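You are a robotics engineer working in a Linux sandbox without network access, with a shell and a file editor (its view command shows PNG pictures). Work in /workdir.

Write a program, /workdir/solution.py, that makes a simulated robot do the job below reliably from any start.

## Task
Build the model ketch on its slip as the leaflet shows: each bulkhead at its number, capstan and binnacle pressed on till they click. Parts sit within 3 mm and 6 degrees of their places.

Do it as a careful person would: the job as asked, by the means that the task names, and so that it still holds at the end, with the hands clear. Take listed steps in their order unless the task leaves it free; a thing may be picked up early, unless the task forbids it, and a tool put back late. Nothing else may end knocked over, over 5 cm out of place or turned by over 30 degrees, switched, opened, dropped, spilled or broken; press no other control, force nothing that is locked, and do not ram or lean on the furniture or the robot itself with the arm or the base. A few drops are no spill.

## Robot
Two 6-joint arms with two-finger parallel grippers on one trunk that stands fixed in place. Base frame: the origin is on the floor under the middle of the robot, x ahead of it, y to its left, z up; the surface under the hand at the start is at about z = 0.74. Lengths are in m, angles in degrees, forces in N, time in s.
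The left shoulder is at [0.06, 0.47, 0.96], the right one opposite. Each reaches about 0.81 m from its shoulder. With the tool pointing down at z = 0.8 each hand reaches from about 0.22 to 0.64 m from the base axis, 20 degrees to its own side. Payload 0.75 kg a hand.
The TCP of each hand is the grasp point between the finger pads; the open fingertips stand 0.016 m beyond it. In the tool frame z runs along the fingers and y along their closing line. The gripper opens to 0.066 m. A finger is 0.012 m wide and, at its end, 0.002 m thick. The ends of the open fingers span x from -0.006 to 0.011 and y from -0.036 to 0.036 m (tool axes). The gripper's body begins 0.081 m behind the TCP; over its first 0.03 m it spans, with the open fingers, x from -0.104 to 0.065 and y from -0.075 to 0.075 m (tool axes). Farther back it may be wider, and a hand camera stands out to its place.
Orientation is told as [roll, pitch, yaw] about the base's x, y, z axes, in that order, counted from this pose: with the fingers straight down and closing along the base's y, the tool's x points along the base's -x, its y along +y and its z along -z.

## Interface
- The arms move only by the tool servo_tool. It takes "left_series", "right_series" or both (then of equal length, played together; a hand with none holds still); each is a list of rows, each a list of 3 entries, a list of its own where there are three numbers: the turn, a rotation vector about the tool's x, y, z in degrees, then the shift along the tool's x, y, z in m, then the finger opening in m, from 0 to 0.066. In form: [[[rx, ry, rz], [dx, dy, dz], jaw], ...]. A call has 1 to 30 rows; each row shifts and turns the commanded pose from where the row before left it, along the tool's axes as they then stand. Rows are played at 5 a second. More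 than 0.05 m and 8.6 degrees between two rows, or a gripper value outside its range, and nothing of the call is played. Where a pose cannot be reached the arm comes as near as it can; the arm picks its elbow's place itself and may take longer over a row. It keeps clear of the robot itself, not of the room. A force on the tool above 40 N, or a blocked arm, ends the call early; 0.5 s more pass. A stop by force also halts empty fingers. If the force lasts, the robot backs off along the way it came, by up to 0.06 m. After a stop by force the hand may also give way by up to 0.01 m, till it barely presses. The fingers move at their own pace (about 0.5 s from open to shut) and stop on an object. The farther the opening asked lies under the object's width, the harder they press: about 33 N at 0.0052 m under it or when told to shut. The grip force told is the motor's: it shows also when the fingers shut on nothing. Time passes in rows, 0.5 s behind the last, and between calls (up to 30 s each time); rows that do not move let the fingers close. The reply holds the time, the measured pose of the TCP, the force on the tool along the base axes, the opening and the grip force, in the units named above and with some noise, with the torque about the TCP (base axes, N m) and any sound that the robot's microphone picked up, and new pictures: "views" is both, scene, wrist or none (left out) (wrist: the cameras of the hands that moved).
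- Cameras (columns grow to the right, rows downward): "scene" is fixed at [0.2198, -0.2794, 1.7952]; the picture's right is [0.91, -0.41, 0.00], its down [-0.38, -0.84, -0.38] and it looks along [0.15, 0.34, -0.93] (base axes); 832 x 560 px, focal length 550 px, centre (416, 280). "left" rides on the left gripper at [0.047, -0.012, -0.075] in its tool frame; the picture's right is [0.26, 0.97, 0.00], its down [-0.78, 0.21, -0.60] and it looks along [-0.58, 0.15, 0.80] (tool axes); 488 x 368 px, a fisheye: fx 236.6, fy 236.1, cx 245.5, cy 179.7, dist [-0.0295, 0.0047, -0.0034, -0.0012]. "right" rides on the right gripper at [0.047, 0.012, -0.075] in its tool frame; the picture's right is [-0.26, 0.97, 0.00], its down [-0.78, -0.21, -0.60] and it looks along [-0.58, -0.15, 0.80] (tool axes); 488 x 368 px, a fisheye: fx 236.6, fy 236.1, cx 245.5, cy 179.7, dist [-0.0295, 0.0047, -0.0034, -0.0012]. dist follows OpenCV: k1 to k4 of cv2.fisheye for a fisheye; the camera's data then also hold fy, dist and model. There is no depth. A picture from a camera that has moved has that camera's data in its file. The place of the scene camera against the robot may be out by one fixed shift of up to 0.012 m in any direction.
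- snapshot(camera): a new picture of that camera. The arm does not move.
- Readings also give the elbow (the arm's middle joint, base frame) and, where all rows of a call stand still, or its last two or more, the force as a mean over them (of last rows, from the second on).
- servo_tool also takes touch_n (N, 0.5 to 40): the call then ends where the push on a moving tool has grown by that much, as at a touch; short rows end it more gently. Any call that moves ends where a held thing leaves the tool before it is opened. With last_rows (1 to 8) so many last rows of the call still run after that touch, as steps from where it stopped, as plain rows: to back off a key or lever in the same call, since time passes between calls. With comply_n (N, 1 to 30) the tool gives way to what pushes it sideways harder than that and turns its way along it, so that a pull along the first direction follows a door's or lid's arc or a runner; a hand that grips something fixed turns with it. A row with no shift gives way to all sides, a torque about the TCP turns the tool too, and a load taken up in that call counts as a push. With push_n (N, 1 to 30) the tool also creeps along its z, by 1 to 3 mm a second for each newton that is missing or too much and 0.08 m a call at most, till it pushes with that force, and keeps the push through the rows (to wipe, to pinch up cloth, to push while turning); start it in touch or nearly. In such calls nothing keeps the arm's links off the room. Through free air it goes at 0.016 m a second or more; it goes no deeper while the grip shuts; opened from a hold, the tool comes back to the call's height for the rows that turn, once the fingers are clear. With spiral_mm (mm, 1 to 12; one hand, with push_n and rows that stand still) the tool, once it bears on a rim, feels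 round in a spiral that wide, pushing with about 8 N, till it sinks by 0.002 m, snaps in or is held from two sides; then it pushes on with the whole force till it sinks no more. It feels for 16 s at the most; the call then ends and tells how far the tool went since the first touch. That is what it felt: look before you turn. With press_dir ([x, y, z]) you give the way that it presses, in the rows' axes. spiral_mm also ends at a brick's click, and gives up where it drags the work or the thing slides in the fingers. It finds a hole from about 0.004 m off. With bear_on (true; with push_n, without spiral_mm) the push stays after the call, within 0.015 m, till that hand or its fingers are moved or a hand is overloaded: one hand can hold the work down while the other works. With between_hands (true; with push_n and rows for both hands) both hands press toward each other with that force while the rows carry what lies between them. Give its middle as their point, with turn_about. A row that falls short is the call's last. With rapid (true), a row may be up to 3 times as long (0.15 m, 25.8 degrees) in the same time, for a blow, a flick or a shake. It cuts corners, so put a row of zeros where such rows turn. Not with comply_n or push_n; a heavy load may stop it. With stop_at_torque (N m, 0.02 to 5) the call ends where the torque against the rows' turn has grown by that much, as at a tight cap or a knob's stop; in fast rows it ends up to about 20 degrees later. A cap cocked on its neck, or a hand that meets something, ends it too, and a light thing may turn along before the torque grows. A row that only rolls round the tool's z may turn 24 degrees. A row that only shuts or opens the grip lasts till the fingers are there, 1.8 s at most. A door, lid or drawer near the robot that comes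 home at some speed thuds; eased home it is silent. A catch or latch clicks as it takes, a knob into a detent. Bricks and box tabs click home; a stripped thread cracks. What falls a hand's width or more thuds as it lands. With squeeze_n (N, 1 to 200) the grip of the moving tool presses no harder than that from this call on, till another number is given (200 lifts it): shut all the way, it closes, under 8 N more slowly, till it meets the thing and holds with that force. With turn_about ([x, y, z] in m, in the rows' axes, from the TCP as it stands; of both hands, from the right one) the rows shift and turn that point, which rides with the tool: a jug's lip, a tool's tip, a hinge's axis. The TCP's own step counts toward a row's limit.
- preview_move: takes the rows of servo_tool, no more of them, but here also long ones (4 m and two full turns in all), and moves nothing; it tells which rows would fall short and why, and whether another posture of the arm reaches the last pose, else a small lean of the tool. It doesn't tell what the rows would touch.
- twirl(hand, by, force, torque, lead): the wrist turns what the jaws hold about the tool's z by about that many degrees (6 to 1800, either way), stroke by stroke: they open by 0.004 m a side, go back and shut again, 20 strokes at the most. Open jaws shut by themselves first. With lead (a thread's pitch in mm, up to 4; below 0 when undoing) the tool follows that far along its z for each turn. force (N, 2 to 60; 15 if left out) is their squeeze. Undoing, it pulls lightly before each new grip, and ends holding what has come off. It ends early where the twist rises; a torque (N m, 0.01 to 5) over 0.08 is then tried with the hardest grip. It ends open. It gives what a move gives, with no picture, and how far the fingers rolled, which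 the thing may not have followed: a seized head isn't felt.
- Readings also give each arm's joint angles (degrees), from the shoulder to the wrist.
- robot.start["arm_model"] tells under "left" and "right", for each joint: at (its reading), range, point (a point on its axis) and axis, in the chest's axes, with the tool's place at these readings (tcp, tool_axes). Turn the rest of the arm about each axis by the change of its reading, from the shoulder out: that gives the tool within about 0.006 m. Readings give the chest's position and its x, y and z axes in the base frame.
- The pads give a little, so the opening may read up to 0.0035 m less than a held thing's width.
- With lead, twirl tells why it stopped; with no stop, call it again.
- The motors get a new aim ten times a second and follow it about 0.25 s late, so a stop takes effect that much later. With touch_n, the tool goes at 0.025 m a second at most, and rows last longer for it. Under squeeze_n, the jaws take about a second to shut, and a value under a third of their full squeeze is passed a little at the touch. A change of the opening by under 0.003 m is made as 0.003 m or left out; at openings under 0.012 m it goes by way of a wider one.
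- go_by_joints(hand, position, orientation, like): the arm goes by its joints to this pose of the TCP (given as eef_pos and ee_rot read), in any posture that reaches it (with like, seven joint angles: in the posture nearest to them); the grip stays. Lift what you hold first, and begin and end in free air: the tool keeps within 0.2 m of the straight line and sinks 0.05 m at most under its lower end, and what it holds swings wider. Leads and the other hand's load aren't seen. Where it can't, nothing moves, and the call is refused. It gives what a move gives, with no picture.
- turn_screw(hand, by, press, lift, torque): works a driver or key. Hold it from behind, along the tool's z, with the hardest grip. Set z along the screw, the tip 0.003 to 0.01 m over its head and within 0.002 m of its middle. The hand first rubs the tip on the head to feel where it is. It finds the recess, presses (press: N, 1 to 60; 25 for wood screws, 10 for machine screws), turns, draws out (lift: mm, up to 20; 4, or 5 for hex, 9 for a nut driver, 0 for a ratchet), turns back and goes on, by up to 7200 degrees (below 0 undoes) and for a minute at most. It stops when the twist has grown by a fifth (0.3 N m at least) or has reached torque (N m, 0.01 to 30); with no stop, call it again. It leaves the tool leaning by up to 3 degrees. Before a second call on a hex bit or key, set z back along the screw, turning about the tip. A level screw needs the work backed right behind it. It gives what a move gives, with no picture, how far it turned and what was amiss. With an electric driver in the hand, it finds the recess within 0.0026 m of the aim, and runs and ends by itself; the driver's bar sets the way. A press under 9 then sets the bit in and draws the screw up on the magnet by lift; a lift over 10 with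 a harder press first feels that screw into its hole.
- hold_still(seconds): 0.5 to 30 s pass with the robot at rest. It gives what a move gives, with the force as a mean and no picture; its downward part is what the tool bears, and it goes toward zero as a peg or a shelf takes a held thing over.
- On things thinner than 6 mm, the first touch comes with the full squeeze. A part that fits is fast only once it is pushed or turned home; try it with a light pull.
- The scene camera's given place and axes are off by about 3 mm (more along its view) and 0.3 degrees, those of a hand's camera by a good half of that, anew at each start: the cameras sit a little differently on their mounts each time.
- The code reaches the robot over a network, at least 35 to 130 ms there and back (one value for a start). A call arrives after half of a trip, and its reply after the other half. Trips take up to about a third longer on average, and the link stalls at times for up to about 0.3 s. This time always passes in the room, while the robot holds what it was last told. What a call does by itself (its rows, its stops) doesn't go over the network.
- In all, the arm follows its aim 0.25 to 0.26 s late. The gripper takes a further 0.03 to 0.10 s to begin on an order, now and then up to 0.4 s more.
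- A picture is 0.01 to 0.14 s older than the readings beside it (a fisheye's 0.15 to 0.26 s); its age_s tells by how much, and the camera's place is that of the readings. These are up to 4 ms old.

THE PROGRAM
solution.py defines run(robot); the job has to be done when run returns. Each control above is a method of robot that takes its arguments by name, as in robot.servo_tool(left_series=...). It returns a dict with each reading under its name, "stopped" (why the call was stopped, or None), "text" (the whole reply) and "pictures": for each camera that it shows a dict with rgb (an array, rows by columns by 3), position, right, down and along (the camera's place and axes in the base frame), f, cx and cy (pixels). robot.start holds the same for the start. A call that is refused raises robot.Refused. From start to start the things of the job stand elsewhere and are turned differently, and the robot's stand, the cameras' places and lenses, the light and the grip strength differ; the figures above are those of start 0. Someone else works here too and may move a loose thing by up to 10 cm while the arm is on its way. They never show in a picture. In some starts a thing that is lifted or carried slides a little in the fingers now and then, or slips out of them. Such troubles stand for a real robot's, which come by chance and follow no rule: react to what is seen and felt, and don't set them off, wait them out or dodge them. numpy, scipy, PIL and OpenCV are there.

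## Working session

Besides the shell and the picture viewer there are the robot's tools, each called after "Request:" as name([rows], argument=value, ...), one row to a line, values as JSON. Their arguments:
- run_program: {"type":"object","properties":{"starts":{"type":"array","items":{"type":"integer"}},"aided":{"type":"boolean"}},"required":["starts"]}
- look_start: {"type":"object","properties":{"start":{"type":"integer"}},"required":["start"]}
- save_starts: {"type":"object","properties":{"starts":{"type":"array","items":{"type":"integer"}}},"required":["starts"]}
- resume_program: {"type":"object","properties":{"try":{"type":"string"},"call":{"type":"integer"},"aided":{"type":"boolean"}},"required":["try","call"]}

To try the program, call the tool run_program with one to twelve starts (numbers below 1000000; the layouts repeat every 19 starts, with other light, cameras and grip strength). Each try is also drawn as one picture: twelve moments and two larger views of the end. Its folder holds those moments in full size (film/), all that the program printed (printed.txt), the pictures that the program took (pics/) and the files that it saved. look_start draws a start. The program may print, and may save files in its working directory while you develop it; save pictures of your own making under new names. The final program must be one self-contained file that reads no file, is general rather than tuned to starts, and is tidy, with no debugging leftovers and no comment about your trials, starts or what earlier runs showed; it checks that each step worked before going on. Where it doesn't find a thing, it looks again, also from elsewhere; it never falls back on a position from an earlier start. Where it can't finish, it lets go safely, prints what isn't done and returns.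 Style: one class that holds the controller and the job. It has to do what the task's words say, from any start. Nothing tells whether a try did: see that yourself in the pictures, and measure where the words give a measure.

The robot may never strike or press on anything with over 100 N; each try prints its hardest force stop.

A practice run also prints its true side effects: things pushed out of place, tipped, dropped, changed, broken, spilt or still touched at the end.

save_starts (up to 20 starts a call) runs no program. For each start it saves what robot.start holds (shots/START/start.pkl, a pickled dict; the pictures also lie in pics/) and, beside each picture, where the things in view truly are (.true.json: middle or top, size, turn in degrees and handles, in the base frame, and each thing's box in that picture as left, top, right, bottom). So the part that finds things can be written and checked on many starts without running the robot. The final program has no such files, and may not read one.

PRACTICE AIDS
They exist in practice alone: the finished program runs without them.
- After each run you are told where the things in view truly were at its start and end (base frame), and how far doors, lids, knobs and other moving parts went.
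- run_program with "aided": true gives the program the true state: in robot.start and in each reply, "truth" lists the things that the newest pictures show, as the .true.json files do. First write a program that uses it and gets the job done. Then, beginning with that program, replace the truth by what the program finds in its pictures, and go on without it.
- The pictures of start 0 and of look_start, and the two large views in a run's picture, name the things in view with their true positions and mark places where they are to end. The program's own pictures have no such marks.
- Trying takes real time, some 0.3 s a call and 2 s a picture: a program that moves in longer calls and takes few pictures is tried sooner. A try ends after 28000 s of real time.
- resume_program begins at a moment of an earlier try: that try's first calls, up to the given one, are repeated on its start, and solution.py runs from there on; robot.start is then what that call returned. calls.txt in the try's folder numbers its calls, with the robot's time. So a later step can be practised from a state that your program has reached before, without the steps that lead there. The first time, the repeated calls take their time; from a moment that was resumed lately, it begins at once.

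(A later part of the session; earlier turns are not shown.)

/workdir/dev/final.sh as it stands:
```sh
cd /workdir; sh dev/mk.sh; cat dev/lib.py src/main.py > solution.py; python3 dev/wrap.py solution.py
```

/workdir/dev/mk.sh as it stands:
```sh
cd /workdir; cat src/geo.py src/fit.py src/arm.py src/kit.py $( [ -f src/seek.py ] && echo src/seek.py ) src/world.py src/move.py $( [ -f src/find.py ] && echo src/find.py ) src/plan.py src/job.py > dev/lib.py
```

Request:
run_program(starts=[408,503,522,541,508,509,510,494], aided=true)

```text
start 408: the program ran to its end; ended at 1476 s after 854 calls; force stops 0; side effects: none; picture: runs/056_start408/film.png
truly, at the start (base frame, m): keel building slip middle [0.539, 0.054, 0.791], turned -93.0 degrees; bulkhead middle [0.407, 0.391, 0.773], turned 6.0 degrees; bulkhead middle [0.539, 0.404, 0.773], turned 6.0 degrees; bulkhead middle [0.32, 0.382, 0.773], turned 6.0 degrees; bulkhead middle [0.583, 0.408, 0.773], turned 6.0 degrees; bulkhead middle [0.451, 0.395, 0.773], turned 6.0 degrees; bulkhead middle [0.364, 0.386, 0.773], turned 6.0 degrees; bulkhead middle [0.495, 0.4, 0.773], turned 6.0 degrees; ship deck middle [0.435, -0.244, 0.76], turned 1.0 degrees; ship cabin middle [0.298, -0.373, 0.761], turned -18.0 degrees; dinghy middle [0.37, -0.359, 0.756], turned -89.0 degrees; short mast middle [0.523, -0.359, 0.816], turned -89.0 degrees; tall mast middle [0.573, -0.358, 0.841], turned -89.0 degrees; capstan middle [0.421, -0.376, 0.761], turned -89.0 degrees; binnacle middle [0.508, -0.435, 0.749], turned 116.0 degrees; bulkhead board middle [0.451, 0.395, 0.75], turned -84.0 degrees
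truly, at the end (base frame, m): keel building slip middle [0.538, 0.044, 0.791], turned -92.0 degrees; bulkhead middle [0.534, -0.073, 0.801], turned -92.0 degrees; bulkhead middle [0.535, -0.031, 0.801], turned 90.0 degrees; bulkhead middle [0.537, 0.011, 0.801], turned -89.0 degrees; bulkhead middle [0.538, 0.053, 0.801], turned 88.0 degrees; bulkhead middle [0.54, 0.095, 0.801], turned 87.0 degrees; bulkhead middle [0.542, 0.137, 0.801], turned 88.0 degrees; bulkhead middle [0.543, 0.179, 0.801], turned 88.0 degrees; ship deck middle [0.538, 0.046, 0.838], turned -92.0 degrees; ship cabin middle [0.539, 0.081, 0.843], turned -92.0 degrees; dinghy middle [0.537, 0.025, 0.851], turned 88.0 degrees; short mast middle [0.541, 0.116, 0.864], turned 43.0 degrees; tall mast middle [0.536, -0.01, 0.889], turned -54.0 degrees; capstan middle [0.534, -0.052, 0.843], turned 133.0 degrees; binnacle middle [0.542, 0.158, 0.846], turned 155.0 degrees; bulkhead board middle [0.449, 0.395, 0.75], turned -84.0 degrees

start 503: the program ran to its end; ended at 1509 s after 928 calls; force stops 0; side effects: none; picture: runs/056_start503/film.png
truly, at the start (base frame, m): keel building slip middle [0.539, 0.053, 0.791], turned -93.0 degrees; bulkhead middle [0.407, 0.391, 0.773], turned 6.0 degrees; bulkhead middle [0.539, 0.404, 0.773], turned 6.0 degrees; bulkhead middle [0.32, 0.382, 0.773], turned 6.0 degrees; bulkhead middle [0.583, 0.408, 0.773], turned 6.0 degrees; bulkhead middle [0.451, 0.395, 0.773], turned 6.0 degrees; bulkhead middle [0.364, 0.386, 0.773], turned 6.0 degrees; ship deck middle [0.435, -0.244, 0.76], turned 1.0 degrees; ship cabin middle [0.298, -0.373, 0.761], turned -18.0 degrees; dinghy middle [0.37, -0.359, 0.756], turned -89.0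 degrees; short mast middle [0.523, -0.359, 0.816], turned -89.0 degrees; tall mast middle [0.573, -0.358, 0.841], turned -89.0 degrees; capstan middle [0.42, -0.376, 0.761], turned -89.0 degrees; binnacle middle [0.508, -0.436, 0.749], turned 116.0 degrees; bulkhead board middle [0.451, 0.395, 0.75], turned -84.0 degrees; ship fittings board middle [0.437, -0.292, 0.755], turned -89.0 degrees
truly, at the end (base frame, m): keel building slip middle [0.535, 0.038, 0.791], turned -86.0 degrees; bulkhead middle [0.538, 0.005, 0.801], turned -84.0 degrees; bulkhead middle [0.535, 0.047, 0.801], turned 94.0 degrees; bulkhead middle [0.532, 0.089, 0.801], turned 94.0 degrees; bulkhead middle [0.53, 0.131, 0.801], turned 94.0 degrees; bulkhead middle [0.527, 0.173, 0.801], turned 94.0 degrees; ship deck middle [0.535, 0.04, 0.838], turned -86.0 degrees; ship cabin middle [0.533, 0.075, 0.843], turned -86.0 degrees; dinghy middle [0.537, 0.019, 0.851], turned 94.0 degrees; short mast middle [0.531, 0.11, 0.864], turned 49.0 degrees; tall mast middle [0.538, -0.016, 0.889], turned -71.0 degrees; capstan middle [0.541, -0.057, 0.843], turned 102.0 degrees; binnacle middle [0.528, 0.152, 0.846], turned -27.0 degrees; bulkhead board middle [0.448, 0.395, 0.75], turned -84.0 degrees; ship fittings board middle [0.435, -0.292, 0.755], turned -90.0 degrees

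start 522: the program ran to its end; ended at 1403 s after 859 calls; force stops 0; side effects: none; picture: runs/056_start522/film.png
truly, at the start (base frame, m): keel building slip middle [0.539, 0.054, 0.791], turned -93.0 degrees; bulkhead middle [0.407, 0.391, 0.773], turned 6.0 degrees; bulkhead middle [0.539, 0.404, 0.773], turned 6.0 degrees; bulkhead middle [0.32, 0.382, 0.773], turned 6.0 degrees; bulkhead middle [0.583, 0.408, 0.773], turned 6.0 degrees; bulkhead middle [0.451, 0.395, 0.773], turned 6.0 degrees; bulkhead middle [0.364, 0.386, 0.773], turned 6.0 degrees; bulkhead middle [0.495, 0.4, 0.773], turned 6.0 degrees; ship deck middle [0.435, -0.244, 0.76], turned 1.0 degrees; ship cabin middle [0.298, -0.373, 0.761], turned -18.0 degrees; dinghy middle [0.37, -0.359, 0.756], turned -89.0 degrees; short mast middle [0.523, -0.359, 0.816], turned -89.0 degrees; tall mast middle [0.573, -0.358, 0.841], turned -89.0 degrees; capstan middle [0.421, -0.376, 0.761], turned -89.0 degrees; binnacle middle [0.508, -0.435, 0.749], turned 116.0 degrees; ship fittings board middle [0.437, -0.292, 0.755], turned -89.0 degrees
truly, at the end (base frame, m): keel building slip middle [0.52, 0.044, 0.791], turned -83.0 degrees; bulkhead middle [0.534, -0.072, 0.801], turned -83.0 degrees; bulkhead middle [0.529, -0.03, 0.801], turned 99.0 degrees; bulkhead middle [0.524, 0.011, 0.801], turned -80.0 degrees; bulkhead middle [0.519, 0.053, 0.801], turned 98.0 degrees; bulkhead middle [0.514, 0.095, 0.801], turned 97.0 degrees; bulkhead middle [0.509, 0.136, 0.801], turned 97.0 degrees; bulkhead middle [0.504, 0.178, 0.801], turned 97.0 degrees; ship deck middle [0.52, 0.046, 0.838], turned -83.0 degrees; ship cabin middle [0.515, 0.08, 0.843], turned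 -83.0 degrees; dinghy middle [0.522, 0.025, 0.851], turned 97.0 degrees; short mast middle [0.511, 0.116, 0.864], turned 52.0 degrees; tall mast middle [0.526, -0.01, 0.889], turned -44.0 degrees; capstan middle [0.531, -0.051, 0.843], turned -135.0 degrees; binnacle middle [0.506, 0.157, 0.846], turned -17.0 degrees; bulkhead board middle [0.451, 0.395, 0.75], turned -84.0 degrees

start 541: the program ran to its end; ended at 1432 s after 894 calls; force stops 0; side effects: none; picture: runs/056_start541/film.png
truly, at the start (base frame, m): keel building slip middle [0.539, 0.053, 0.791], turned -93.0 degrees; bulkhead middle [0.407, 0.391, 0.773], turned 6.0 degrees; bulkhead middle [0.539, 0.404, 0.773], turned 6.0 degrees; bulkhead middle [0.32, 0.382, 0.773], turned 6.0 degrees; bulkhead middle [0.583, 0.408, 0.773], turned 6.0 degrees; bulkhead middle [0.451, 0.395, 0.773], turned 6.0 degrees; bulkhead middle [0.364, 0.386, 0.773], turned 6.0 degrees; bulkhead middle [0.495, 0.399, 0.773], turned 6.0 degrees; ship deck middle [0.435, -0.244, 0.76], turned 1.0 degrees; ship cabin middle [0.298, -0.373, 0.761], turned -18.0 degrees; dinghy middle [0.37, -0.359, 0.756], turned -89.0 degrees; short mast middle [0.523, -0.359, 0.816], turned -89.0 degrees; tall mast middle [0.573, -0.358, 0.841], turned -89.0 degrees; capstan middle [0.42, -0.376, 0.761], turned -89.0 degrees; binnacle middle [0.508, -0.436, 0.749], turned 116.0 degrees; ship fittings board middle [0.437, -0.292, 0.755], turned -89.0 degrees
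truly, at the end (base frame, m): keel building slip middle [0.533, 0.043, 0.791], turned -92.0 degrees; bulkhead middle [0.529, -0.074, 0.801], turned -92.0 degrees; bulkhead middle [0.53, -0.032, 0.801], turned 90.0 degrees; bulkhead middle [0.532, 0.01, 0.801], turned -89.0 degrees; bulkhead middle [0.533, 0.052, 0.801], turned 89.0 degrees; bulkhead middle [0.535, 0.094, 0.801], turned 88.0 degrees; bulkhead middle [0.537, 0.136, 0.801], turned 88.0 degrees; bulkhead middle [0.538, 0.178, 0.801], turned 88.0 degrees; ship deck middle [0.533, 0.045, 0.838], turned -92.0 degrees; ship cabin middle [0.534, 0.079, 0.843], turned -92.0 degrees; dinghy middle [0.532, 0.024, 0.851], turned 87.0 degrees; short mast middle [0.536, 0.114, 0.864], turned 43.0 degrees; tall mast middle [0.531, -0.011, 0.889], turned -47.0 degrees; capstan middle [0.529, -0.053, 0.843], turned 26.0 degrees; binnacle middle [0.537, 0.157, 0.846], turned 155.0 degrees; bulkhead board middle [0.45, 0.395, 0.75], turned -84.0 degrees

start 508: the program ran to its end; ended at 1359 s after 802 calls; force stops 0; side effects: none; picture: runs/056_start508/film.png
truly, at the start (base frame, m): keel building slip middle [0.483, 0.048, 0.791], turned -67.0 degrees; bulkhead middle [0.427, 0.362, 0.773], turned -1.0 degrees; bulkhead middle [0.559, 0.361, 0.773], turned -1.0 degrees; bulkhead middle [0.339, 0.363, 0.773], turned -1.0 degrees; bulkhead middle [0.603, 0.361, 0.773], turned -1.0 degrees; bulkhead middle [0.471, 0.362, 0.773], turned -1.0 degrees; bulkhead middle [0.383, 0.362, 0.773], turned -1.0 degrees; bulkhead middle [0.515, 0.361, 0.773], turned -1.0 degrees; ship deck middle [0.453, -0.242, 0.76], turned 0.0 degrees; ship cabin middle [0.277, -0.381, 0.758], turned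 -157.0 degrees; dinghy middle [0.387, -0.356, 0.756], turned -90.0 degrees; short mast middle [0.54, -0.358, 0.816], turned -90.0 degrees; tall mast middle [0.59, -0.358, 0.841], turned -90.0 degrees; capstan middle [0.332, -0.431, 0.751], turned -14.0 degrees; binnacle middle [0.455, -0.324, 0.757], turned -179.0 degrees; ship fittings board middle [0.455, -0.29, 0.755], turned -90.0 degrees
truly, at the end (base frame, m): keel building slip middle [0.469, 0.035, 0.791], turned -73.0 degrees; bulkhead middle [0.503, -0.076, 0.801], turned -73.0 degrees; bulkhead middle [0.491, -0.036, 0.801], turned 108.0 degrees; bulkhead middle [0.478, 0.004, 0.801], turned -71.0 degrees; bulkhead middle [0.466, 0.044, 0.801], turned 108.0 degrees; bulkhead middle [0.454, 0.084, 0.801], turned 108.0 degrees; bulkhead middle [0.441, 0.124, 0.801], turned -72.0 degrees; bulkhead middle [0.429, 0.164, 0.801], turned -73.0 degrees; ship deck middle [0.468, 0.037, 0.838], turned -73.0 degrees; ship cabin middle [0.457, 0.071, 0.843], turned 107.0 degrees; dinghy middle [0.474, 0.018, 0.851], turned 107.0 degrees; short mast middle [0.447, 0.104, 0.864], turned -55.0 degrees; tall mast middle [0.485, -0.016, 0.889], turned -28.0 degrees; capstan middle [0.497, -0.056, 0.843], turned -104.0 degrees; binnacle middle [0.435, 0.144, 0.846], turned -103.0 degrees; bulkhead board middle [0.473, 0.362, 0.75], turned -91.0 degrees

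start 509: the program ran to its end; ended at 1446 s after 877 calls; force stops 0; side effects: none; picture: runs/056_start509/film.png
truly, at the start (base frame, m): keel building slip middle [0.455, 0.081, 0.791], turned -94.0 degrees; bulkhead middle [0.358, 0.438, 0.773], turned -7.0 degrees; bulkhead middle [0.489, 0.421, 0.773], turned -7.0 degrees; bulkhead middle [0.271, 0.449, 0.773], turned -7.0 degrees; bulkhead middle [0.533, 0.416, 0.773], turned -7.0 degrees; bulkhead middle [0.402, 0.432, 0.773], turned -7.0 degrees; bulkhead middle [0.315, 0.444, 0.773], turned -7.0 degrees; bulkhead middle [0.445, 0.427, 0.773], turned -7.0 degrees; ship deck middle [0.403, -0.192, 0.76], turned 0.0 degrees; ship cabin middle [0.27, -0.364, 0.758], turned -147.0 degrees; dinghy middle [0.439, -0.321, 0.756], turned 166.0 degrees; short mast middle [0.49, -0.308, 0.816], turned -90.0 degrees; tall mast middle [0.54, -0.308, 0.841], turned -90.0 degrees; capstan middle [0.374, -0.322, 0.761], turned -63.0 degrees; binnacle middle [0.538, -0.341, 0.757], turned 179.0 degrees; bulkhead board middle [0.402, 0.432, 0.75], turned -97.0 degrees
truly, at the end (base frame, m): keel building slip middle [0.459, 0.087, 0.791], turned -102.0 degrees; bulkhead middle [0.435, -0.027, 0.801], turned 78.0 degrees; bulkhead middle [0.443, 0.014, 0.801], turned -102.0 degrees; bulkhead middle [0.452, 0.055, 0.801], turned 78.0 degrees; bulkhead middle [0.461, 0.096, 0.801], turned -102.0 degrees; bulkhead middle [0.487, 0.219, 0.801], turned 78.0 degrees; ship deck middle [0.459, 0.089, 0.838], turned -102.0 degrees; ship cabin middle [0.466, 0.123, 0.843], turned 78.0 degrees; dinghy middle [0.455, 0.068, 0.851], turned -102.0 degrees; short mast middle [0.474, 0.158, 0.864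], turned -121.0 degrees; tall mast middle [0.447, 0.034, 0.889], turned -85.0 degrees; capstan middle [0.439, -0.007, 0.843], turned 172.0 degrees; binnacle middle [0.482, 0.199, 0.846], turned -152.0 degrees; bulkhead board middle [0.408, 0.432, 0.75], turned -97.0 degrees; ship fittings board middle [0.405, -0.24, 0.755], turned -90.0 degrees; hut roof middle [0.518, -0.645, 0.772], turned -90.0 degrees

start 510: the program ran to its end; ended at 1416 s after 818 calls; force stops 0; side effects: none; picture: runs/056_start510/film.png
truly, at the start (base frame, m): keel building slip middle [0.52, 0.086, 0.791], turned -100.0 degrees; bulkhead middle [0.458, 0.439, 0.773], turned -5.0 degrees; bulkhead middle [0.59, 0.427, 0.773], turned -5.0 degrees; bulkhead middle [0.37, 0.446, 0.773], turned -5.0 degrees; bulkhead middle [0.634, 0.424, 0.773], turned -5.0 degrees; bulkhead middle [0.502, 0.435, 0.773], turned -5.0 degrees; bulkhead middle [0.414, 0.442, 0.773], turned -5.0 degrees; bulkhead middle [0.546, 0.431, 0.773], turned -5.0 degrees; ship deck middle [0.503, -0.192, 0.76], turned 0.0 degrees; ship cabin middle [0.373, -0.336, 0.761], turned 22.0 degrees; dinghy middle [0.55, -0.345, 0.756], turned -171.0 degrees; short mast middle [0.59, -0.308, 0.816], turned -90.0 degrees; tall mast middle [0.64, -0.308, 0.841], turned -90.0 degrees; capstan middle [0.44, -0.38, 0.751], turned 174.0 degrees; binnacle middle [0.463, -0.295, 0.757], turned -157.0 degrees; ship fittings board middle [0.505, -0.24, 0.755], turned -90.0 degrees
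truly, at the end (base frame, m): keel building slip middle [0.513, 0.097, 0.791], turned -94.0 degrees; bulkhead middle [0.505, -0.02, 0.801], turned 86.0 degrees; bulkhead middle [0.508, 0.022, 0.801], turned -93.0 degrees; bulkhead middle [0.511, 0.064, 0.801], turned 89.0 degrees; bulkhead middle [0.514, 0.106, 0.801], turned 86.0 degrees; bulkhead middle [0.517, 0.148, 0.801], turned -94.0 degrees; bulkhead middle [0.523, 0.232, 0.801], turned 86.0 degrees; ship deck middle [0.514, 0.099, 0.838], turned -94.0 degrees; ship cabin middle [0.516, 0.134, 0.843], turned -94.0 degrees; dinghy middle [0.512, 0.078, 0.851], turned -94.0 degrees; short mast middle [0.518, 0.169, 0.864], turned -33.0 degrees; tall mast middle [0.51, 0.043, 0.889], turned 36.0 degrees; capstan middle [0.507, 0.002, 0.843], turned 95.0 degrees; binnacle middle [0.522, 0.211, 0.846], turned 26.0 degrees; bulkhead board middle [0.507, 0.434, 0.75], turned -95.0 degrees

start 494: the program ran to its end; ended at 1902 s after 1040 calls; force stops 0; side effects: none; picture: runs/056_start494/film.png
truly, at the start (base frame, m): keel building slip middle [0.552, 0.097, 0.791], turned -87.0 degrees; bulkhead middle [0.426, 0.439, 0.773], turned -2.0 degrees; bulkhead middle [0.558, 0.435, 0.773], turned -2.0 degrees; bulkhead middle [0.338, 0.442, 0.773], turned -2.0 degrees; bulkhead middle [0.602, 0.433, 0.773], turned -2.0 degrees; bulkhead middle [0.47, 0.438, 0.773], turned -2.0 degrees; bulkhead middle [0.382, 0.44, 0.773], turned -2.0 degrees; bulkhead middle [0.514, 0.436, 0.773], turned -2.0 degrees; ship deck middle [0.453, -0.192, 0.76], turned 0.0 degrees; ship cabin middle [0.274, -0.288, 0.758], turned -47.0 degrees; dinghy middle [0.629, -0.266, 0.753], turned -90.0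 degrees; short mast middle [0.54, -0.308, 0.816], turned -90.0 degrees; tall mast middle [0.59, -0.308, 0.841], turned -90.0 degrees; capstan middle [0.437, -0.324, 0.761], turned -90.0 degrees; binnacle middle [0.485, -0.292, 0.764], turned -90.0 degrees; ship fittings board middle [0.455, -0.24, 0.755], turned -90.0 degrees
truly, at the end (base frame, m): keel building slip middle [0.531, 0.085, 0.791], turned -94.0 degrees; bulkhead middle [0.522, -0.032, 0.801], turned -94.0 degrees; bulkhead middle [0.525, 0.01, 0.801], turned 86.0 degrees; bulkhead middle [0.528, 0.052, 0.801], turned -94.0 degrees; bulkhead middle [0.531, 0.094, 0.801], turned 86.0 degrees; bulkhead middle [0.534, 0.136, 0.801], turned 86.0 degrees; bulkhead middle [0.54, 0.22, 0.801], turned -94.0 degrees; ship deck middle [0.531, 0.087, 0.838], turned -94.0 degrees; ship cabin middle [0.533, 0.122, 0.843], turned -94.0 degrees; dinghy middle [0.529, 0.066, 0.851], turned -94.0 degrees; short mast middle [0.536, 0.157, 0.864], turned 18.0 degrees; tall mast middle [0.527, 0.031, 0.889], turned -175.0 degrees; capstan middle [0.524, -0.01, 0.843], turned 50.0 degrees; binnacle middle [0.539, 0.199, 0.846], turned -114.0 degrees; bulkhead board middle [0.472, 0.438, 0.75], turned -93.0 degrees; ship fittings board middle [0.452, -0.24, 0.755], turned -90.0 degrees
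```

```bash
cd /workdir; for r in runs/056_*; do echo "== $r"; grep -v '^$' $r/printed.txt | head -20; grep -c snap $r/log.txt; grep UNDONE $r/log.txt; done; cat dev/hull.py
```

```text
== runs/056_start408
2
[854] UNDONE []
== runs/056_start494
deck: the right arm stopped short: stopped in row 12 (right hand): the held thing left the tool; the commanded pose is now the measured one
deck: the slip is not where it was
dinghy: no free way for the right arm
2
[1040] UNDONE []
== runs/056_start503
tall mast: the tall mast did not go in
2
[928] UNDONE []
== runs/056_start508
2
[802] UNDONE []
== runs/056_start509
2
[877] UNDONE []
== runs/056_start510
2
[818] UNDONE []
== runs/056_start522
2
[859] UNDONE []
== runs/056_start541
2
[894] UNDONE []
"""Contact sheet: for each run, the wrist picture that best shows the seven bulkheads before the deck goes on."""
import sys, glob, json, os, numpy as np, cv2
tiles=[]
for run in sorted(glob.glob(f'/workdir/runs/{sys.argv[1]}_start*')):
    pics=[]
    for f in sorted(glob.glob(run+'/pics/*.json'), key=lambda f:int(os.path.basename(f).split('_')[0])):
        n,cam=os.path.basename(f)[:-5].split('_')[:2]
        if cam in('left','right'):
            d=json.load(open(f)); pics.append((int(n),cam,np.array(d['position']),np.array(d['along']),f[:-5]+'.png'))
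    hit=lambda p:p[2]+p[3]*(0.77-p[2][2])/min(p[3][2],-0.2)
    first=next(k for k,p in enumerate(pics) if p[0]>300 and p[1]=='right' and p[2][1]<-0.13 and p[3][2]<-0.6 and hit(p)[1]<-0.13 and abs(hit(p)[1]-p[2][1])<0.13)
    cand=[p for p in pics[max(first-9,0):first] if -0.1<hit(p)[1]<0.25]
    p=max(cand,key=lambda p:p[2][2]+0.01*(p[0]-pics[first][0])/10)
    im=cv2.imread(p[4]); im=np.clip(im.astype(float)*150/np.percentile(im,70),0,255).astype(np.uint8)
    cv2.putText(im,os.path.basename(run)[4:]+' #%d'%p[0],(5,18),0,0.55,(255,255,255),2); tiles.append(im)
while len(tiles)%3: tiles.append(np.zeros_like(tiles[0]))
cv2.imwrite('/workdir/v/hull.png',np.vstack([np.hstack(tiles[k:k+3]) for k in range(0,len(tiles),3)]))
```

```bash
cd /workdir; python3 dev/hull.py 056; cp v/hull.png v/hull56.png; grep -n "BULKHEAD\|bulkhead" src/kit.py | head -20
```

```text
63:def bulkhead_shape(beam):
159:        coats[f'bulkhead {k + 1}'] = [coat(colour, box(-3.1, 3.1, -12, 12, 27.7, 50), 48, True, True), coat('wood', join(*legs, *wings), 30)]
211:    def bulkhead(x, beam):
216:        return kind(bulkhead_shape(beam), grasps, 2, 'slip', x, KEEL_TOP - 50, (50, 19), (X, -X, -Z), store='rack')
237:    kit |= {f'bulkhead {k + 1}': bulkhead(x, beam) for k, (x, beam) in enumerate(zip(STATIONS, HALF_BEAMS))}
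```

View /workdir/v/hull56.png

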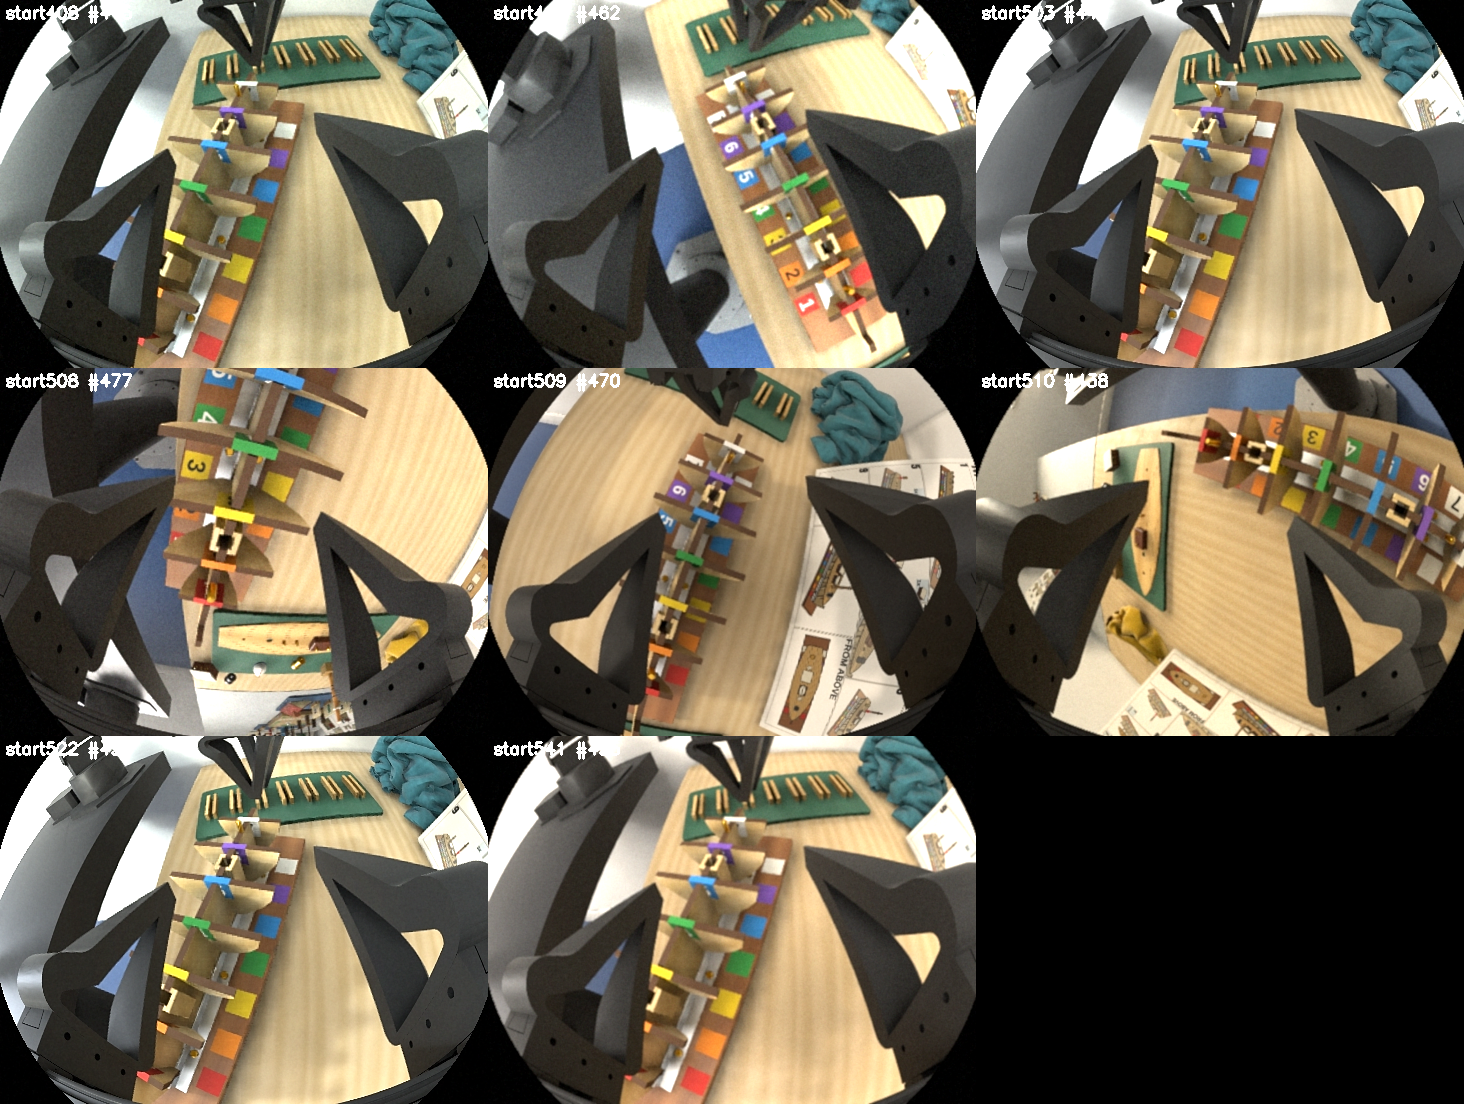

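```bash
cd /workdir; sh dev/final.sh; python3 dev/lint.py 2>&1 | tail; wc -l solution.py; awk 'length>120' solution.py | wc -l; grep -n "open(\|pickle\|truth\|import " solution.py; mkdir -p bak/final2; cp src/*.py solution.py bak/final2/; tail -8 solution.py; head -30 solution.py
```

```text
kw once divide
kw once invalid
kw once indexing
kw once orientation
kw once maximize
kw once default
kw once axis1
kw once axis2
2541 lines; >120: 44 >130: 12 >140: 2 141
no docstring: ['slip_shape', 'ranked', '__init__']
2589 solution.py
0
12:from contextlib import suppress
13:from functools import lru_cache, partial
14:from itertools import product
15:from types import SimpleNamespace as Record
17:import cv2
18:import numpy as np
19:from scipy.optimize import linear_sum_assignment
20:from scipy.spatial import ConvexHull
21:from scipy.spatial.transform import Rotation
        return ([f'the {part.name} is not in its place' for part in self.parts if not self.seated(part)]
                + [f'the {part.name} was not heard to click' for part in self.parts if part.clicks and not part.clicked]
                + [f'the {base.name} is not back where it stood' for base in bases if not self.at_home(base)])


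def run(robot):
    undone = KetchBuilder(robot).build()
    print('Not done: ' + '; '.join(undone) if undone else 'The ketch is built.')
"""Builds the model ketch on its slip.

Things are found by their colours and measured by fitting the edges of their shapes to the pictures. The same fits
calibrate the arms. Each part is gripped, measured in the fingers against its seat, felt in, pushed home and measured
again. The next step is always chosen from what was last seen and felt, so a part that is moved, slides or falls is
sought and taken anew. The slip and the rack are drawn within reach where needed, and are put back at the end.

The functions hold the geometry, the picture measurements and the models of the arms and of the kit;
the class KetchBuilder holds the controller and the job.
"""

from contextlib import suppress
from functools import lru_cache, partial
from itertools import product
from types import SimpleNamespace as Record

import cv2
import numpy as np
from scipy.optimize import linear_sum_assignment
from scipy.spatial import ConvexHull
from scipy.spatial.transform import Rotation

MM = 1e-3
DEG = np.pi / 180
X, Y, Z = np.eye(3)


# ---------------------------------------------------------------- poses

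def unit(v):
```

Request:
run_program(starts=[413,414,415,419,420,421,422,423,424])

```text
start 413: the program ran to its end; ended at 1342 s after 810 calls; force stops 0; side effects: none; picture: runs/057_start413/film.png
truly, at the start (base frame, m): keel building slip middle [0.483, 0.048, 0.791], turned -67.0 degrees; bulkhead middle [0.427, 0.362, 0.773], turned -1.0 degrees; bulkhead middle [0.559, 0.361, 0.773], turned -1.0 degrees; bulkhead middle [0.339, 0.363, 0.773], turned -1.0 degrees; bulkhead middle [0.603, 0.361, 0.773], turned -1.0 degrees; bulkhead middle [0.471, 0.362, 0.773], turned -1.0 degrees; bulkhead middle [0.383, 0.362, 0.773], turned -1.0 degrees; bulkhead middle [0.515, 0.361, 0.773], turned -1.0 degrees; ship deck middle [0.453, -0.242, 0.76], turned 0.0 degrees; ship cabin middle [0.277, -0.381, 0.758], turned -157.0 degrees; dinghy middle [0.387, -0.356, 0.756], turned -90.0 degrees; short mast middle [0.54, -0.358, 0.816], turned -90.0 degrees; tall mast middle [0.59, -0.358, 0.841], turned -90.0 degrees; capstan middle [0.332, -0.431, 0.751], turned -14.0 degrees; binnacle middle [0.455, -0.324, 0.757], turned -179.0 degrees; bulkhead board middle [0.471, 0.362, 0.75], turned -91.0 degrees
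truly, at the end (base frame, m): keel building slip middle [0.469, 0.051, 0.791], turned -79.0 degrees; bulkhead middle [0.491, -0.064, 0.801], turned -79.0 degrees; bulkhead middle [0.483, -0.023, 0.801], turned 100.0 degrees; bulkhead middle [0.475, 0.018, 0.801], turned -80.0 degrees; bulkhead middle [0.467, 0.06, 0.801], turned 101.0 degrees; bulkhead middle [0.46, 0.101, 0.801], turned 101.0 degrees; bulkhead middle [0.444, 0.183, 0.801], turned -79.0 degrees; ship deck middle [0.469, 0.053, 0.838], turned -79.0 degrees; ship cabin middle [0.462, 0.087, 0.843], turned 101.0 degrees; dinghy middle [0.473, 0.033, 0.851], turned 101.0 degrees; short mast middle [0.456, 0.121, 0.864], turned -64.0 degrees; tall mast middle [0.479, -0.002, 0.889], turned -38.0 degrees; capstan middle [0.487, -0.044, 0.843], turned -83.0 degrees; binnacle middle [0.448, 0.163, 0.846], turned -109.0 degrees; bulkhead board middle [0.474, 0.361, 0.75], turned -90.0 degrees; ship fittings board middle [0.454, -0.29, 0.755], turned -90.0 degrees
The ketch is built.

start 414: the program ran to its end; ended at 1566 s after 941 calls; force stops 0; side effects: none; picture: runs/057_start414/film.png
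truly, at the start (base frame, m): keel building slip middle [0.455, 0.081, 0.791], turned -94.0 degrees; bulkhead middle [0.358, 0.438, 0.773], turned -7.0 degrees; bulkhead middle [0.489, 0.421, 0.773], turned -7.0 degrees; bulkhead middle [0.271, 0.449, 0.773], turned -7.0 degrees; bulkhead middle [0.533, 0.415, 0.773], turned -7.0 degrees; bulkhead middle [0.402, 0.432, 0.773], turned -7.0 degrees; bulkhead middle [0.315, 0.443, 0.773], turned -7.0 degrees; bulkhead middle [0.446, 0.427, 0.773], turned -7.0 degrees; ship deck middle [0.403, -0.192, 0.76], turned 0.0 degrees; ship cabin middle [0.27, -0.364, 0.758], turned -147.0 degrees; dinghy middle [0.439, -0.321, 0.756], turned 166.0 degrees; short mast middle [0.49, -0.308, 0.816], turned -90.0 degrees; tall mast middle [0.54, -0.308, 0.841], turned -90.0 degrees; capstan middle [0.374, -0.322, 0.761], turned -63.0 degrees; binnacle middle [0.538, -0.342, 0.757], turned 179.0 degrees; ship fittings board middle [0.405, -0.24, 0.755], turned -90.0 degrees
truly, at the end (base frame, m): keel building slip middle [0.465, 0.084, 0.791], turned -102.0 degrees; bulkhead middle [0.441, -0.031, 0.801], turned 78.0 degrees; bulkhead middle [0.45, 0.011, 0.801], turned -102.0 degrees; bulkhead middle [0.458, 0.052, 0.801], turned 78.0 degrees; bulkhead middle [0.467, 0.093, 0.801], turned -102.0 degrees; bulkhead middle [0.493, 0.216, 0.801], turned 78.0 degrees; ship deck middle [0.465, 0.086, 0.838], turned -102.0 degrees; ship cabin middle [0.472, 0.12, 0.843], turned 78.0 degrees; dinghy middle [0.461, 0.065, 0.851], turned -102.0 degrees; short mast middle [0.48, 0.154, 0.864], turned 3.0 degrees; tall mast middle [0.454, 0.031, 0.889], turned -87.0 degrees; capstan middle [0.445, -0.01, 0.843], turned -113.0 degrees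; binnacle middle [0.488, 0.195, 0.846], turned 5.0 degrees; bulkhead board middle [0.406, 0.432, 0.75], turned -97.0 degrees; ship fittings board middle [0.404, -0.24, 0.755], turned -90.0 degrees; hut roof middle [0.518, -0.645, 0.772], turned -90.0 degrees
binnacle: the binnacle has shifted in the hand
The ketch is built.

start 415: the program ran to its end; ended at 1404 s after 854 calls; force stops 0; side effects: none; picture: runs/057_start415/film.png
truly, at the start (base frame, m): keel building slip middle [0.52, 0.086, 0.791], turned -100.0 degrees; bulkhead middle [0.458, 0.439, 0.773], turned -5.0 degrees; bulkhead middle [0.59, 0.427, 0.773], turned -5.0 degrees; bulkhead middle [0.37, 0.446, 0.773], turned -5.0 degrees; bulkhead middle [0.634, 0.424, 0.773], turned -5.0 degrees; bulkhead middle [0.502, 0.435, 0.773], turned -5.0 degrees; bulkhead middle [0.414, 0.442, 0.773], turned -5.0 degrees; bulkhead middle [0.546, 0.431, 0.773], turned -5.0 degrees; ship deck middle [0.503, -0.192, 0.76], turned 0.0 degrees; ship cabin middle [0.373, -0.336, 0.761], turned 22.0 degrees; dinghy middle [0.55, -0.345, 0.756], turned -171.0 degrees; short mast middle [0.59, -0.308, 0.816], turned -90.0 degrees; tall mast middle [0.64, -0.308, 0.841], turned -90.0 degrees; capstan middle [0.44, -0.38, 0.751], turned 174.0 degrees; binnacle middle [0.463, -0.295, 0.757], turned -157.0 degrees; ship fittings board middle [0.505, -0.24, 0.755], turned -90.0 degrees
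truly, at the end (base frame, m): keel building slip middle [0.509, 0.079, 0.791], turned -98.0 degrees; bulkhead middle [0.493, -0.037, 0.801], turned 82.0 degrees; bulkhead middle [0.499, 0.005, 0.801], turned -96.0 degrees; bulkhead middle [0.505, 0.047, 0.801], turned 85.0 degrees; bulkhead middle [0.51, 0.088, 0.801], turned 85.0 degrees; bulkhead middle [0.527, 0.213, 0.801], turned 82.0 degrees; ship deck middle [0.509, 0.081, 0.838], turned -98.0 degrees; ship cabin middle [0.514, 0.116, 0.843], turned -98.0 degrees; dinghy middle [0.507, 0.06, 0.851], turned -98.0 degrees; short mast middle [0.519, 0.151, 0.864], turned -37.0 degrees; tall mast middle [0.502, 0.026, 0.889], turned 33.0 degrees; capstan middle [0.496, -0.016, 0.843], turned 86.0 degrees; binnacle middle [0.525, 0.192, 0.846], turned -158.0 degrees; bulkhead board middle [0.508, 0.434, 0.75], turned -95.0 degrees
The ketch is built.

start 419: the program ran to its end; ended at 1460 s after 942 calls; force stops 0; side effects: none; picture: runs/057_start419/film.png
truly, at the start (base frame, m): keel building slip middle [0.515, 0.043, 0.791], turned -96.0 degrees; bulkhead middle [0.424, 0.389, 0.773], turned 0.0 degrees; bulkhead middle [0.556, 0.388, 0.773], turned 0.0 degrees; bulkhead middle [0.336, 0.39, 0.773], turned 0.0 degrees; bulkhead middle [0.6, 0.388, 0.773], turned 0.0 degrees; bulkhead middle [0.468, 0.389, 0.773], turned 0.0 degrees; bulkhead middle [0.38, 0.39, 0.773], turned 0.0 degrees; bulkhead middle [0.512, 0.389, 0.773], turned 0.0 degrees; ship deck middle [0.46, -0.234, 0.76], turned 2.0 degrees; ship cabin middle [0.302, -0.358, 0.761], turned -25.0 degrees; dinghy middle [0.446, -0.352, 0.756], turned 64.0 degrees; short mast middle [0.551, -0.348, 0.816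], turned -88.0 degrees; tall mast middle [0.601, -0.346, 0.841], turned -88.0 degrees; capstan middle [0.499, -0.365, 0.761], turned -122.0 degrees; binnacle middle [0.58, -0.397, 0.753], turned -92.0 degrees; bulkhead board middle [0.468, 0.389, 0.75], turned -90.0 degrees
truly, at the end (base frame, m): keel building slip middle [0.532, 0.042, 0.791], turned -92.0 degrees; bulkhead middle [0.534, 0.093, 0.801], turned 88.0 degrees; bulkhead middle [0.535, 0.135, 0.801], turned 89.0 degrees; bulkhead middle [0.536, 0.177, 0.801], turned -91.0 degrees; ship deck middle [0.532, 0.044, 0.838], turned -92.0 degrees; ship cabin middle [0.533, 0.078, 0.843], turned -92.0 degrees; dinghy middle [0.532, 0.023, 0.851], turned -92.0 degrees; short mast middle [0.534, 0.114, 0.864], turned -76.0 degrees; tall mast middle [0.531, -0.012, 0.889], turned -43.0 degrees; capstan middle [0.53, -0.054, 0.843], turned 61.0 degrees; binnacle middle [0.535, 0.156, 0.846], turned -103.0 degrees; bulkhead board middle [0.471, 0.389, 0.75], turned -91.0 degrees; ship fittings board middle [0.465, -0.283, 0.755], turned -88.0 degrees
The ketch is built.

start 420: the program ran to its end; ended at 1462 s after 886 calls; force stops 0; side effects: none; picture: runs/057_start420/film.png
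truly, at the start (base frame, m): keel building slip middle [0.475, 0.065, 0.791], turned 102.0 degrees; bulkhead middle [0.41, 0.365, 0.773], turned -2.0 degrees; bulkhead middle [0.542, 0.36, 0.773], turned -2.0 degrees; bulkhead middle [0.322, 0.369, 0.773], turned -2.0 degrees; bulkhead middle [0.585, 0.358, 0.773], turned -2.0 degrees; bulkhead middle [0.454, 0.364, 0.773], turned -2.0 degrees; bulkhead middle [0.366, 0.367, 0.773], turned -2.0 degrees; bulkhead middle [0.498, 0.362, 0.773], turned -2.0 degrees; ship deck middle [0.453, -0.242, 0.76], turned 0.0 degrees; ship cabin middle [0.385, -0.372, 0.761], turned -160.0 degrees; dinghy middle [0.31, -0.41, 0.753], turned -167.0 degrees; short mast middle [0.54, -0.358, 0.816], turned -90.0 degrees; tall mast middle [0.59, -0.358, 0.841], turned -90.0 degrees; capstan middle [0.452, -0.433, 0.751], turned -5.0 degrees; binnacle middle [0.516, -0.413, 0.749], turned -15.0 degrees; bulkhead board middle [0.454, 0.364, 0.75], turned -92.0 degrees
truly, at the end (base frame, m): keel building slip middle [0.477, 0.068, 0.791], turned 101.0 degrees; bulkhead middle [0.455, 0.183, 0.801], turned -79.0 degrees; bulkhead middle [0.471, 0.1, 0.801], turned -79.0 degrees; bulkhead middle [0.479, 0.059, 0.801], turned 104.0 degrees; bulkhead middle [0.487, 0.018, 0.801], turned -77.0 degrees; bulkhead middle [0.495, -0.023, 0.801], turned -77.0 degrees; bulkhead middle [0.503, -0.064, 0.801], turned 101.0 degrees; ship deck middle [0.477, 0.066, 0.838], turned 101.0 degrees; ship cabin middle [0.484, 0.032, 0.843], turned 101.0 degrees; dinghy middle [0.473, 0.087, 0.851], turned 101.0 degrees; short mast middle [0.49, -0.003, 0.864], turned -32.0 degrees; tall mast middle [0.467, 0.121, 0.889], turned -38.0 degrees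; capstan middle [0.459, 0.162, 0.843], turned -73.0 degrees; binnacle middle [0.499, -0.044, 0.846], turned -99.0 degrees; bulkhead board middle [0.456, 0.363, 0.75], turned -92.0 degrees; ship fittings board middle [0.455, -0.29, 0.755], turned -90.0 degrees
The ketch is built.

start 421: the program ran to its end; ended at 1421 s after 875 calls; force stops 0; side effects: none; picture: runs/057_start421/film.png
truly, at the start (base frame, m): keel building slip middle [0.509, 0.045, 0.791], turned -88.0 degrees; bulkhead middle [0.427, 0.404, 0.773], turned -11.0 degrees; bulkhead middle [0.556, 0.379, 0.773], turned -11.0 degrees; bulkhead middle [0.34, 0.421, 0.773], turned -11.0 degrees; bulkhead middle [0.599, 0.37, 0.773], turned -11.0 degrees; bulkhead middle [0.47, 0.396, 0.773], turned -11.0 degrees; bulkhead middle [0.383, 0.413, 0.773], turned -11.0 degrees; bulkhead middle [0.513, 0.387, 0.773], turned -11.0 degrees; ship deck middle [0.457, -0.226, 0.76], turned 1.0 degrees; ship cabin middle [0.298, -0.379, 0.761], turned 43.0 degrees; dinghy middle [0.392, -0.341, 0.756], turned -89.0 degrees; short mast middle [0.545, -0.342, 0.816], turned -89.0 degrees; tall mast middle [0.595, -0.341, 0.841], turned -89.0 degrees; capstan middle [0.462, -0.412, 0.753], turned 167.0 degrees; binnacle middle [0.508, -0.415, 0.749], turned -86.0 degrees; ship fittings board middle [0.459, -0.274, 0.755], turned -89.0 degrees
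truly, at the end (base frame, m): keel building slip middle [0.503, 0.05, 0.791], turned -92.0 degrees; bulkhead middle [0.499, -0.067, 0.801], turned 88.0 degrees; bulkhead middle [0.501, -0.025, 0.801], turned -91.0 degrees; bulkhead middle [0.502, 0.017, 0.801], turned 89.0 degrees; bulkhead middle [0.503, 0.059, 0.801], turned -92.0 degrees; bulkhead middle [0.504, 0.101, 0.801], turned -92.0 degrees; bulkhead middle [0.506, 0.143, 0.801], turned -92.0 degrees; bulkhead middle [0.507, 0.185, 0.801], turned 88.0 degrees; ship deck middle [0.503, 0.052, 0.838], turned -92.0 degrees; ship cabin middle [0.504, 0.086, 0.843], turned -92.0 degrees; dinghy middle [0.503, 0.031, 0.851], turned 88.0 degrees; short mast middle [0.505, 0.121, 0.864], turned 43.0 degrees; tall mast middle [0.501, -0.004, 0.889], turned -77.0 degrees; capstan middle [0.5, -0.046, 0.843], turned 85.0 degrees; binnacle middle [0.506, 0.164, 0.846], turned -157.0 degrees; bulkhead board middle [0.472, 0.396, 0.75], turned -101.0 degrees
The ketch is built.

start 422: the program ran to its end; ended at 1394 s after 878 calls; force stops 0; side effects: none; picture: runs/057_start422/film.png
truly, at the start (base frame, m): keel building slip middle [0.561, 0.032, 0.791], turned -88.0 degrees; bulkhead middle [0.416, 0.413, 0.773], turned -4.0 degrees; bulkhead middle [0.547, 0.404, 0.773], turned -4.0 degrees; bulkhead middle [0.328, 0.42, 0.773], turned -4.0 degrees; bulkhead middle [0.591, 0.401, 0.773], turned -4.0 degrees; bulkhead middle [0.46, 0.41, 0.773], turned -4.0 degrees; bulkhead middle [0.372, 0.416, 0.773], turned -4.0 degrees; bulkhead middle [0.504, 0.407, 0.773], turned -4.0 degrees; ship deck middle [0.453, -0.242, 0.76], turned 0.0 degrees; ship cabin middle [0.274, -0.334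, 0.758], turned 80.0 degrees; dinghy middle [0.387, -0.356, 0.756], turned -90.0 degrees; short mast middle [0.54, -0.358, 0.816], turned -90.0 degrees; tall mast middle [0.59, -0.358, 0.841], turned -90.0 degrees; capstan middle [0.479, -0.372, 0.761], turned -132.0 degrees; binnacle middle [0.578, -0.414, 0.749], turned 141.0 degrees; bulkhead board middle [0.46, 0.41, 0.75], turned -94.0 degrees
truly, at the end (base frame, m): keel building slip middle [0.545, 0.047, 0.791], turned -84.0 degrees; bulkhead middle [0.544, 0.056, 0.801], turned 96.0 degrees; bulkhead middle [0.54, 0.098, 0.801], turned 96.0 degrees; bulkhead middle [0.536, 0.139, 0.801], turned 96.0 degrees; bulkhead middle [0.532, 0.181, 0.801], turned -84.0 degrees; ship deck middle [0.545, 0.049, 0.838], turned -84.0 degrees; ship cabin middle [0.541, 0.083, 0.843], turned -84.0 degrees; dinghy middle [0.547, 0.028, 0.851], turned 96.0 degrees; short mast middle [0.538, 0.118, 0.864], turned 51.0 degrees; tall mast middle [0.55, -0.007, 0.889], turned -69.0 degrees; capstan middle [0.554, -0.048, 0.843], turned 49.0 degrees; binnacle middle [0.534, 0.161, 0.846], turned -126.0 degrees; bulkhead board middle [0.459, 0.41, 0.75], turned -94.0 degrees; ship fittings board middle [0.455, -0.29, 0.755], turned -90.0 degrees
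cabin: the cabin did not go in
The ketch is built.

start 423: the program ran to its end; ended at 1534 s after 969 calls; force stops 0; side effects: none; picture: runs/057_start423/film.png
truly, at the start (base frame, m): keel building slip middle [0.614, 0.097, 0.791], turned -91.0 degrees; bulkhead middle [0.517, 0.43, 0.773], turned 7.0 degrees; bulkhead middle [0.648, 0.447, 0.773], turned 7.0 degrees; bulkhead middle [0.429, 0.418, 0.773], turned 7.0 degrees; bulkhead middle [0.691, 0.452, 0.773], turned 7.0 degrees; bulkhead middle [0.56, 0.435, 0.773], turned 7.0 degrees; bulkhead middle [0.473, 0.424, 0.773], turned 7.0 degrees; bulkhead middle [0.604, 0.441, 0.773], turned 7.0 degrees; ship deck middle [0.556, -0.186, 0.76], turned -1.0 degrees; ship cabin middle [0.377, -0.309, 0.758], turned 157.0 degrees; dinghy middle [0.487, -0.298, 0.756], turned -91.0 degrees; short mast middle [0.64, -0.304, 0.816], turned -91.0 degrees; tall mast middle [0.69, -0.305, 0.841], turned -91.0 degrees; capstan middle [0.557, -0.369, 0.751], turned 1.0 degrees; binnacle middle [0.608, -0.351, 0.753], turned -79.0 degrees; ship fittings board middle [0.557, -0.234, 0.755], turned -91.0 degrees
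truly, at the end (base frame, m): keel building slip middle [0.596, 0.094, 0.791], turned -93.0 degrees; bulkhead middle [0.603, 0.228, 0.801], turned -93.0 degrees; ship deck middle [0.596, 0.096, 0.838], turned -93.0 degrees; ship cabin middle [0.598, 0.131, 0.843], turned 87.0 degrees; dinghy middle [0.595, 0.075, 0.851], turned -93.0 degrees; short mast middle [0.6, 0.166, 0.864], turned -23.0 degrees; tall mast middle [0.593, 0.04, 0.889], turned -48.0 degrees; capstan middle [0.591, -0.002, 0.843], turned 161.0 degrees; binnacle middle [0.602, 0.208, 0.846], turned 132.0 degrees; bulkhead board middle [0.55, 0.447, 0.75], turned -78.0 degrees
The ketch is built.

start 424: the program ran to its end; ended at 1359 s after 814 calls; force stops 0; side effects: none; picture: runs/057_start424/film.png
truly, at the start (base frame, m): keel building slip middle [0.499, 0.03, 0.791], turned -87.0 degrees; bulkhead middle [0.442, 0.375, 0.773], turned 0.0 degrees; bulkhead middle [0.574, 0.375, 0.773], turned 0.0 degrees; bulkhead middle [0.354, 0.375, 0.773], turned 0.0 degrees; bulkhead middle [0.618, 0.375, 0.773], turned 0.0 degrees; bulkhead middle [0.486, 0.375, 0.773], turned 0.0 degrees; bulkhead middle [0.398, 0.375, 0.773], turned 0.0 degrees; bulkhead middle [0.53, 0.375, 0.773], turned 0.0 degrees; ship deck middle [0.45, -0.248, 0.76], turned -1.0 degrees; ship cabin middle [0.277, -0.394, 0.759], turned -50.0 degrees; dinghy middle [0.382, -0.41, 0.755], turned -72.0 degrees; short mast middle [0.536, -0.365, 0.816], turned -91.0 degrees; tall mast middle [0.586, -0.366, 0.841], turned -91.0 degrees; capstan middle [0.433, -0.38, 0.761], turned -91.0 degrees; binnacle middle [0.605, -0.414, 0.753], turned -61.0 degrees; bulkhead board middle [0.486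, 0.375, 0.75], turned -90.0 degrees
truly, at the end (base frame, m): keel building slip middle [0.506, 0.029, 0.791], turned -88.0 degrees; bulkhead middle [0.509, -0.088, 0.801], turned -88.0 degrees; bulkhead middle [0.508, -0.046, 0.801], turned 93.0 degrees; bulkhead middle [0.507, -0.004, 0.801], turned -87.0 degrees; bulkhead middle [0.505, 0.038, 0.801], turned 93.0 degrees; bulkhead middle [0.504, 0.08, 0.801], turned 92.0 degrees; bulkhead middle [0.503, 0.122, 0.801], turned 92.0 degrees; bulkhead middle [0.501, 0.164, 0.801], turned -88.0 degrees; ship deck middle [0.505, 0.031, 0.838], turned -88.0 degrees; ship cabin middle [0.504, 0.066, 0.843], turned -88.0 degrees; dinghy middle [0.506, 0.01, 0.851], turned -88.0 degrees; short mast middle [0.503, 0.101, 0.864], turned 47.0 degrees; tall mast middle [0.507, -0.025, 0.889], turned -72.0 degrees; capstan middle [0.509, -0.067, 0.843], turned 75.0 degrees; binnacle middle [0.502, 0.143, 0.846], turned -68.0 degrees; bulkhead board middle [0.484, 0.375, 0.75], turned -90.0 degrees
capstan: the capstan is not where it was
The ketch is built.
```

```bash
cd /workdir; python3 dev/hull.py 057
```

```text
(no output)
```

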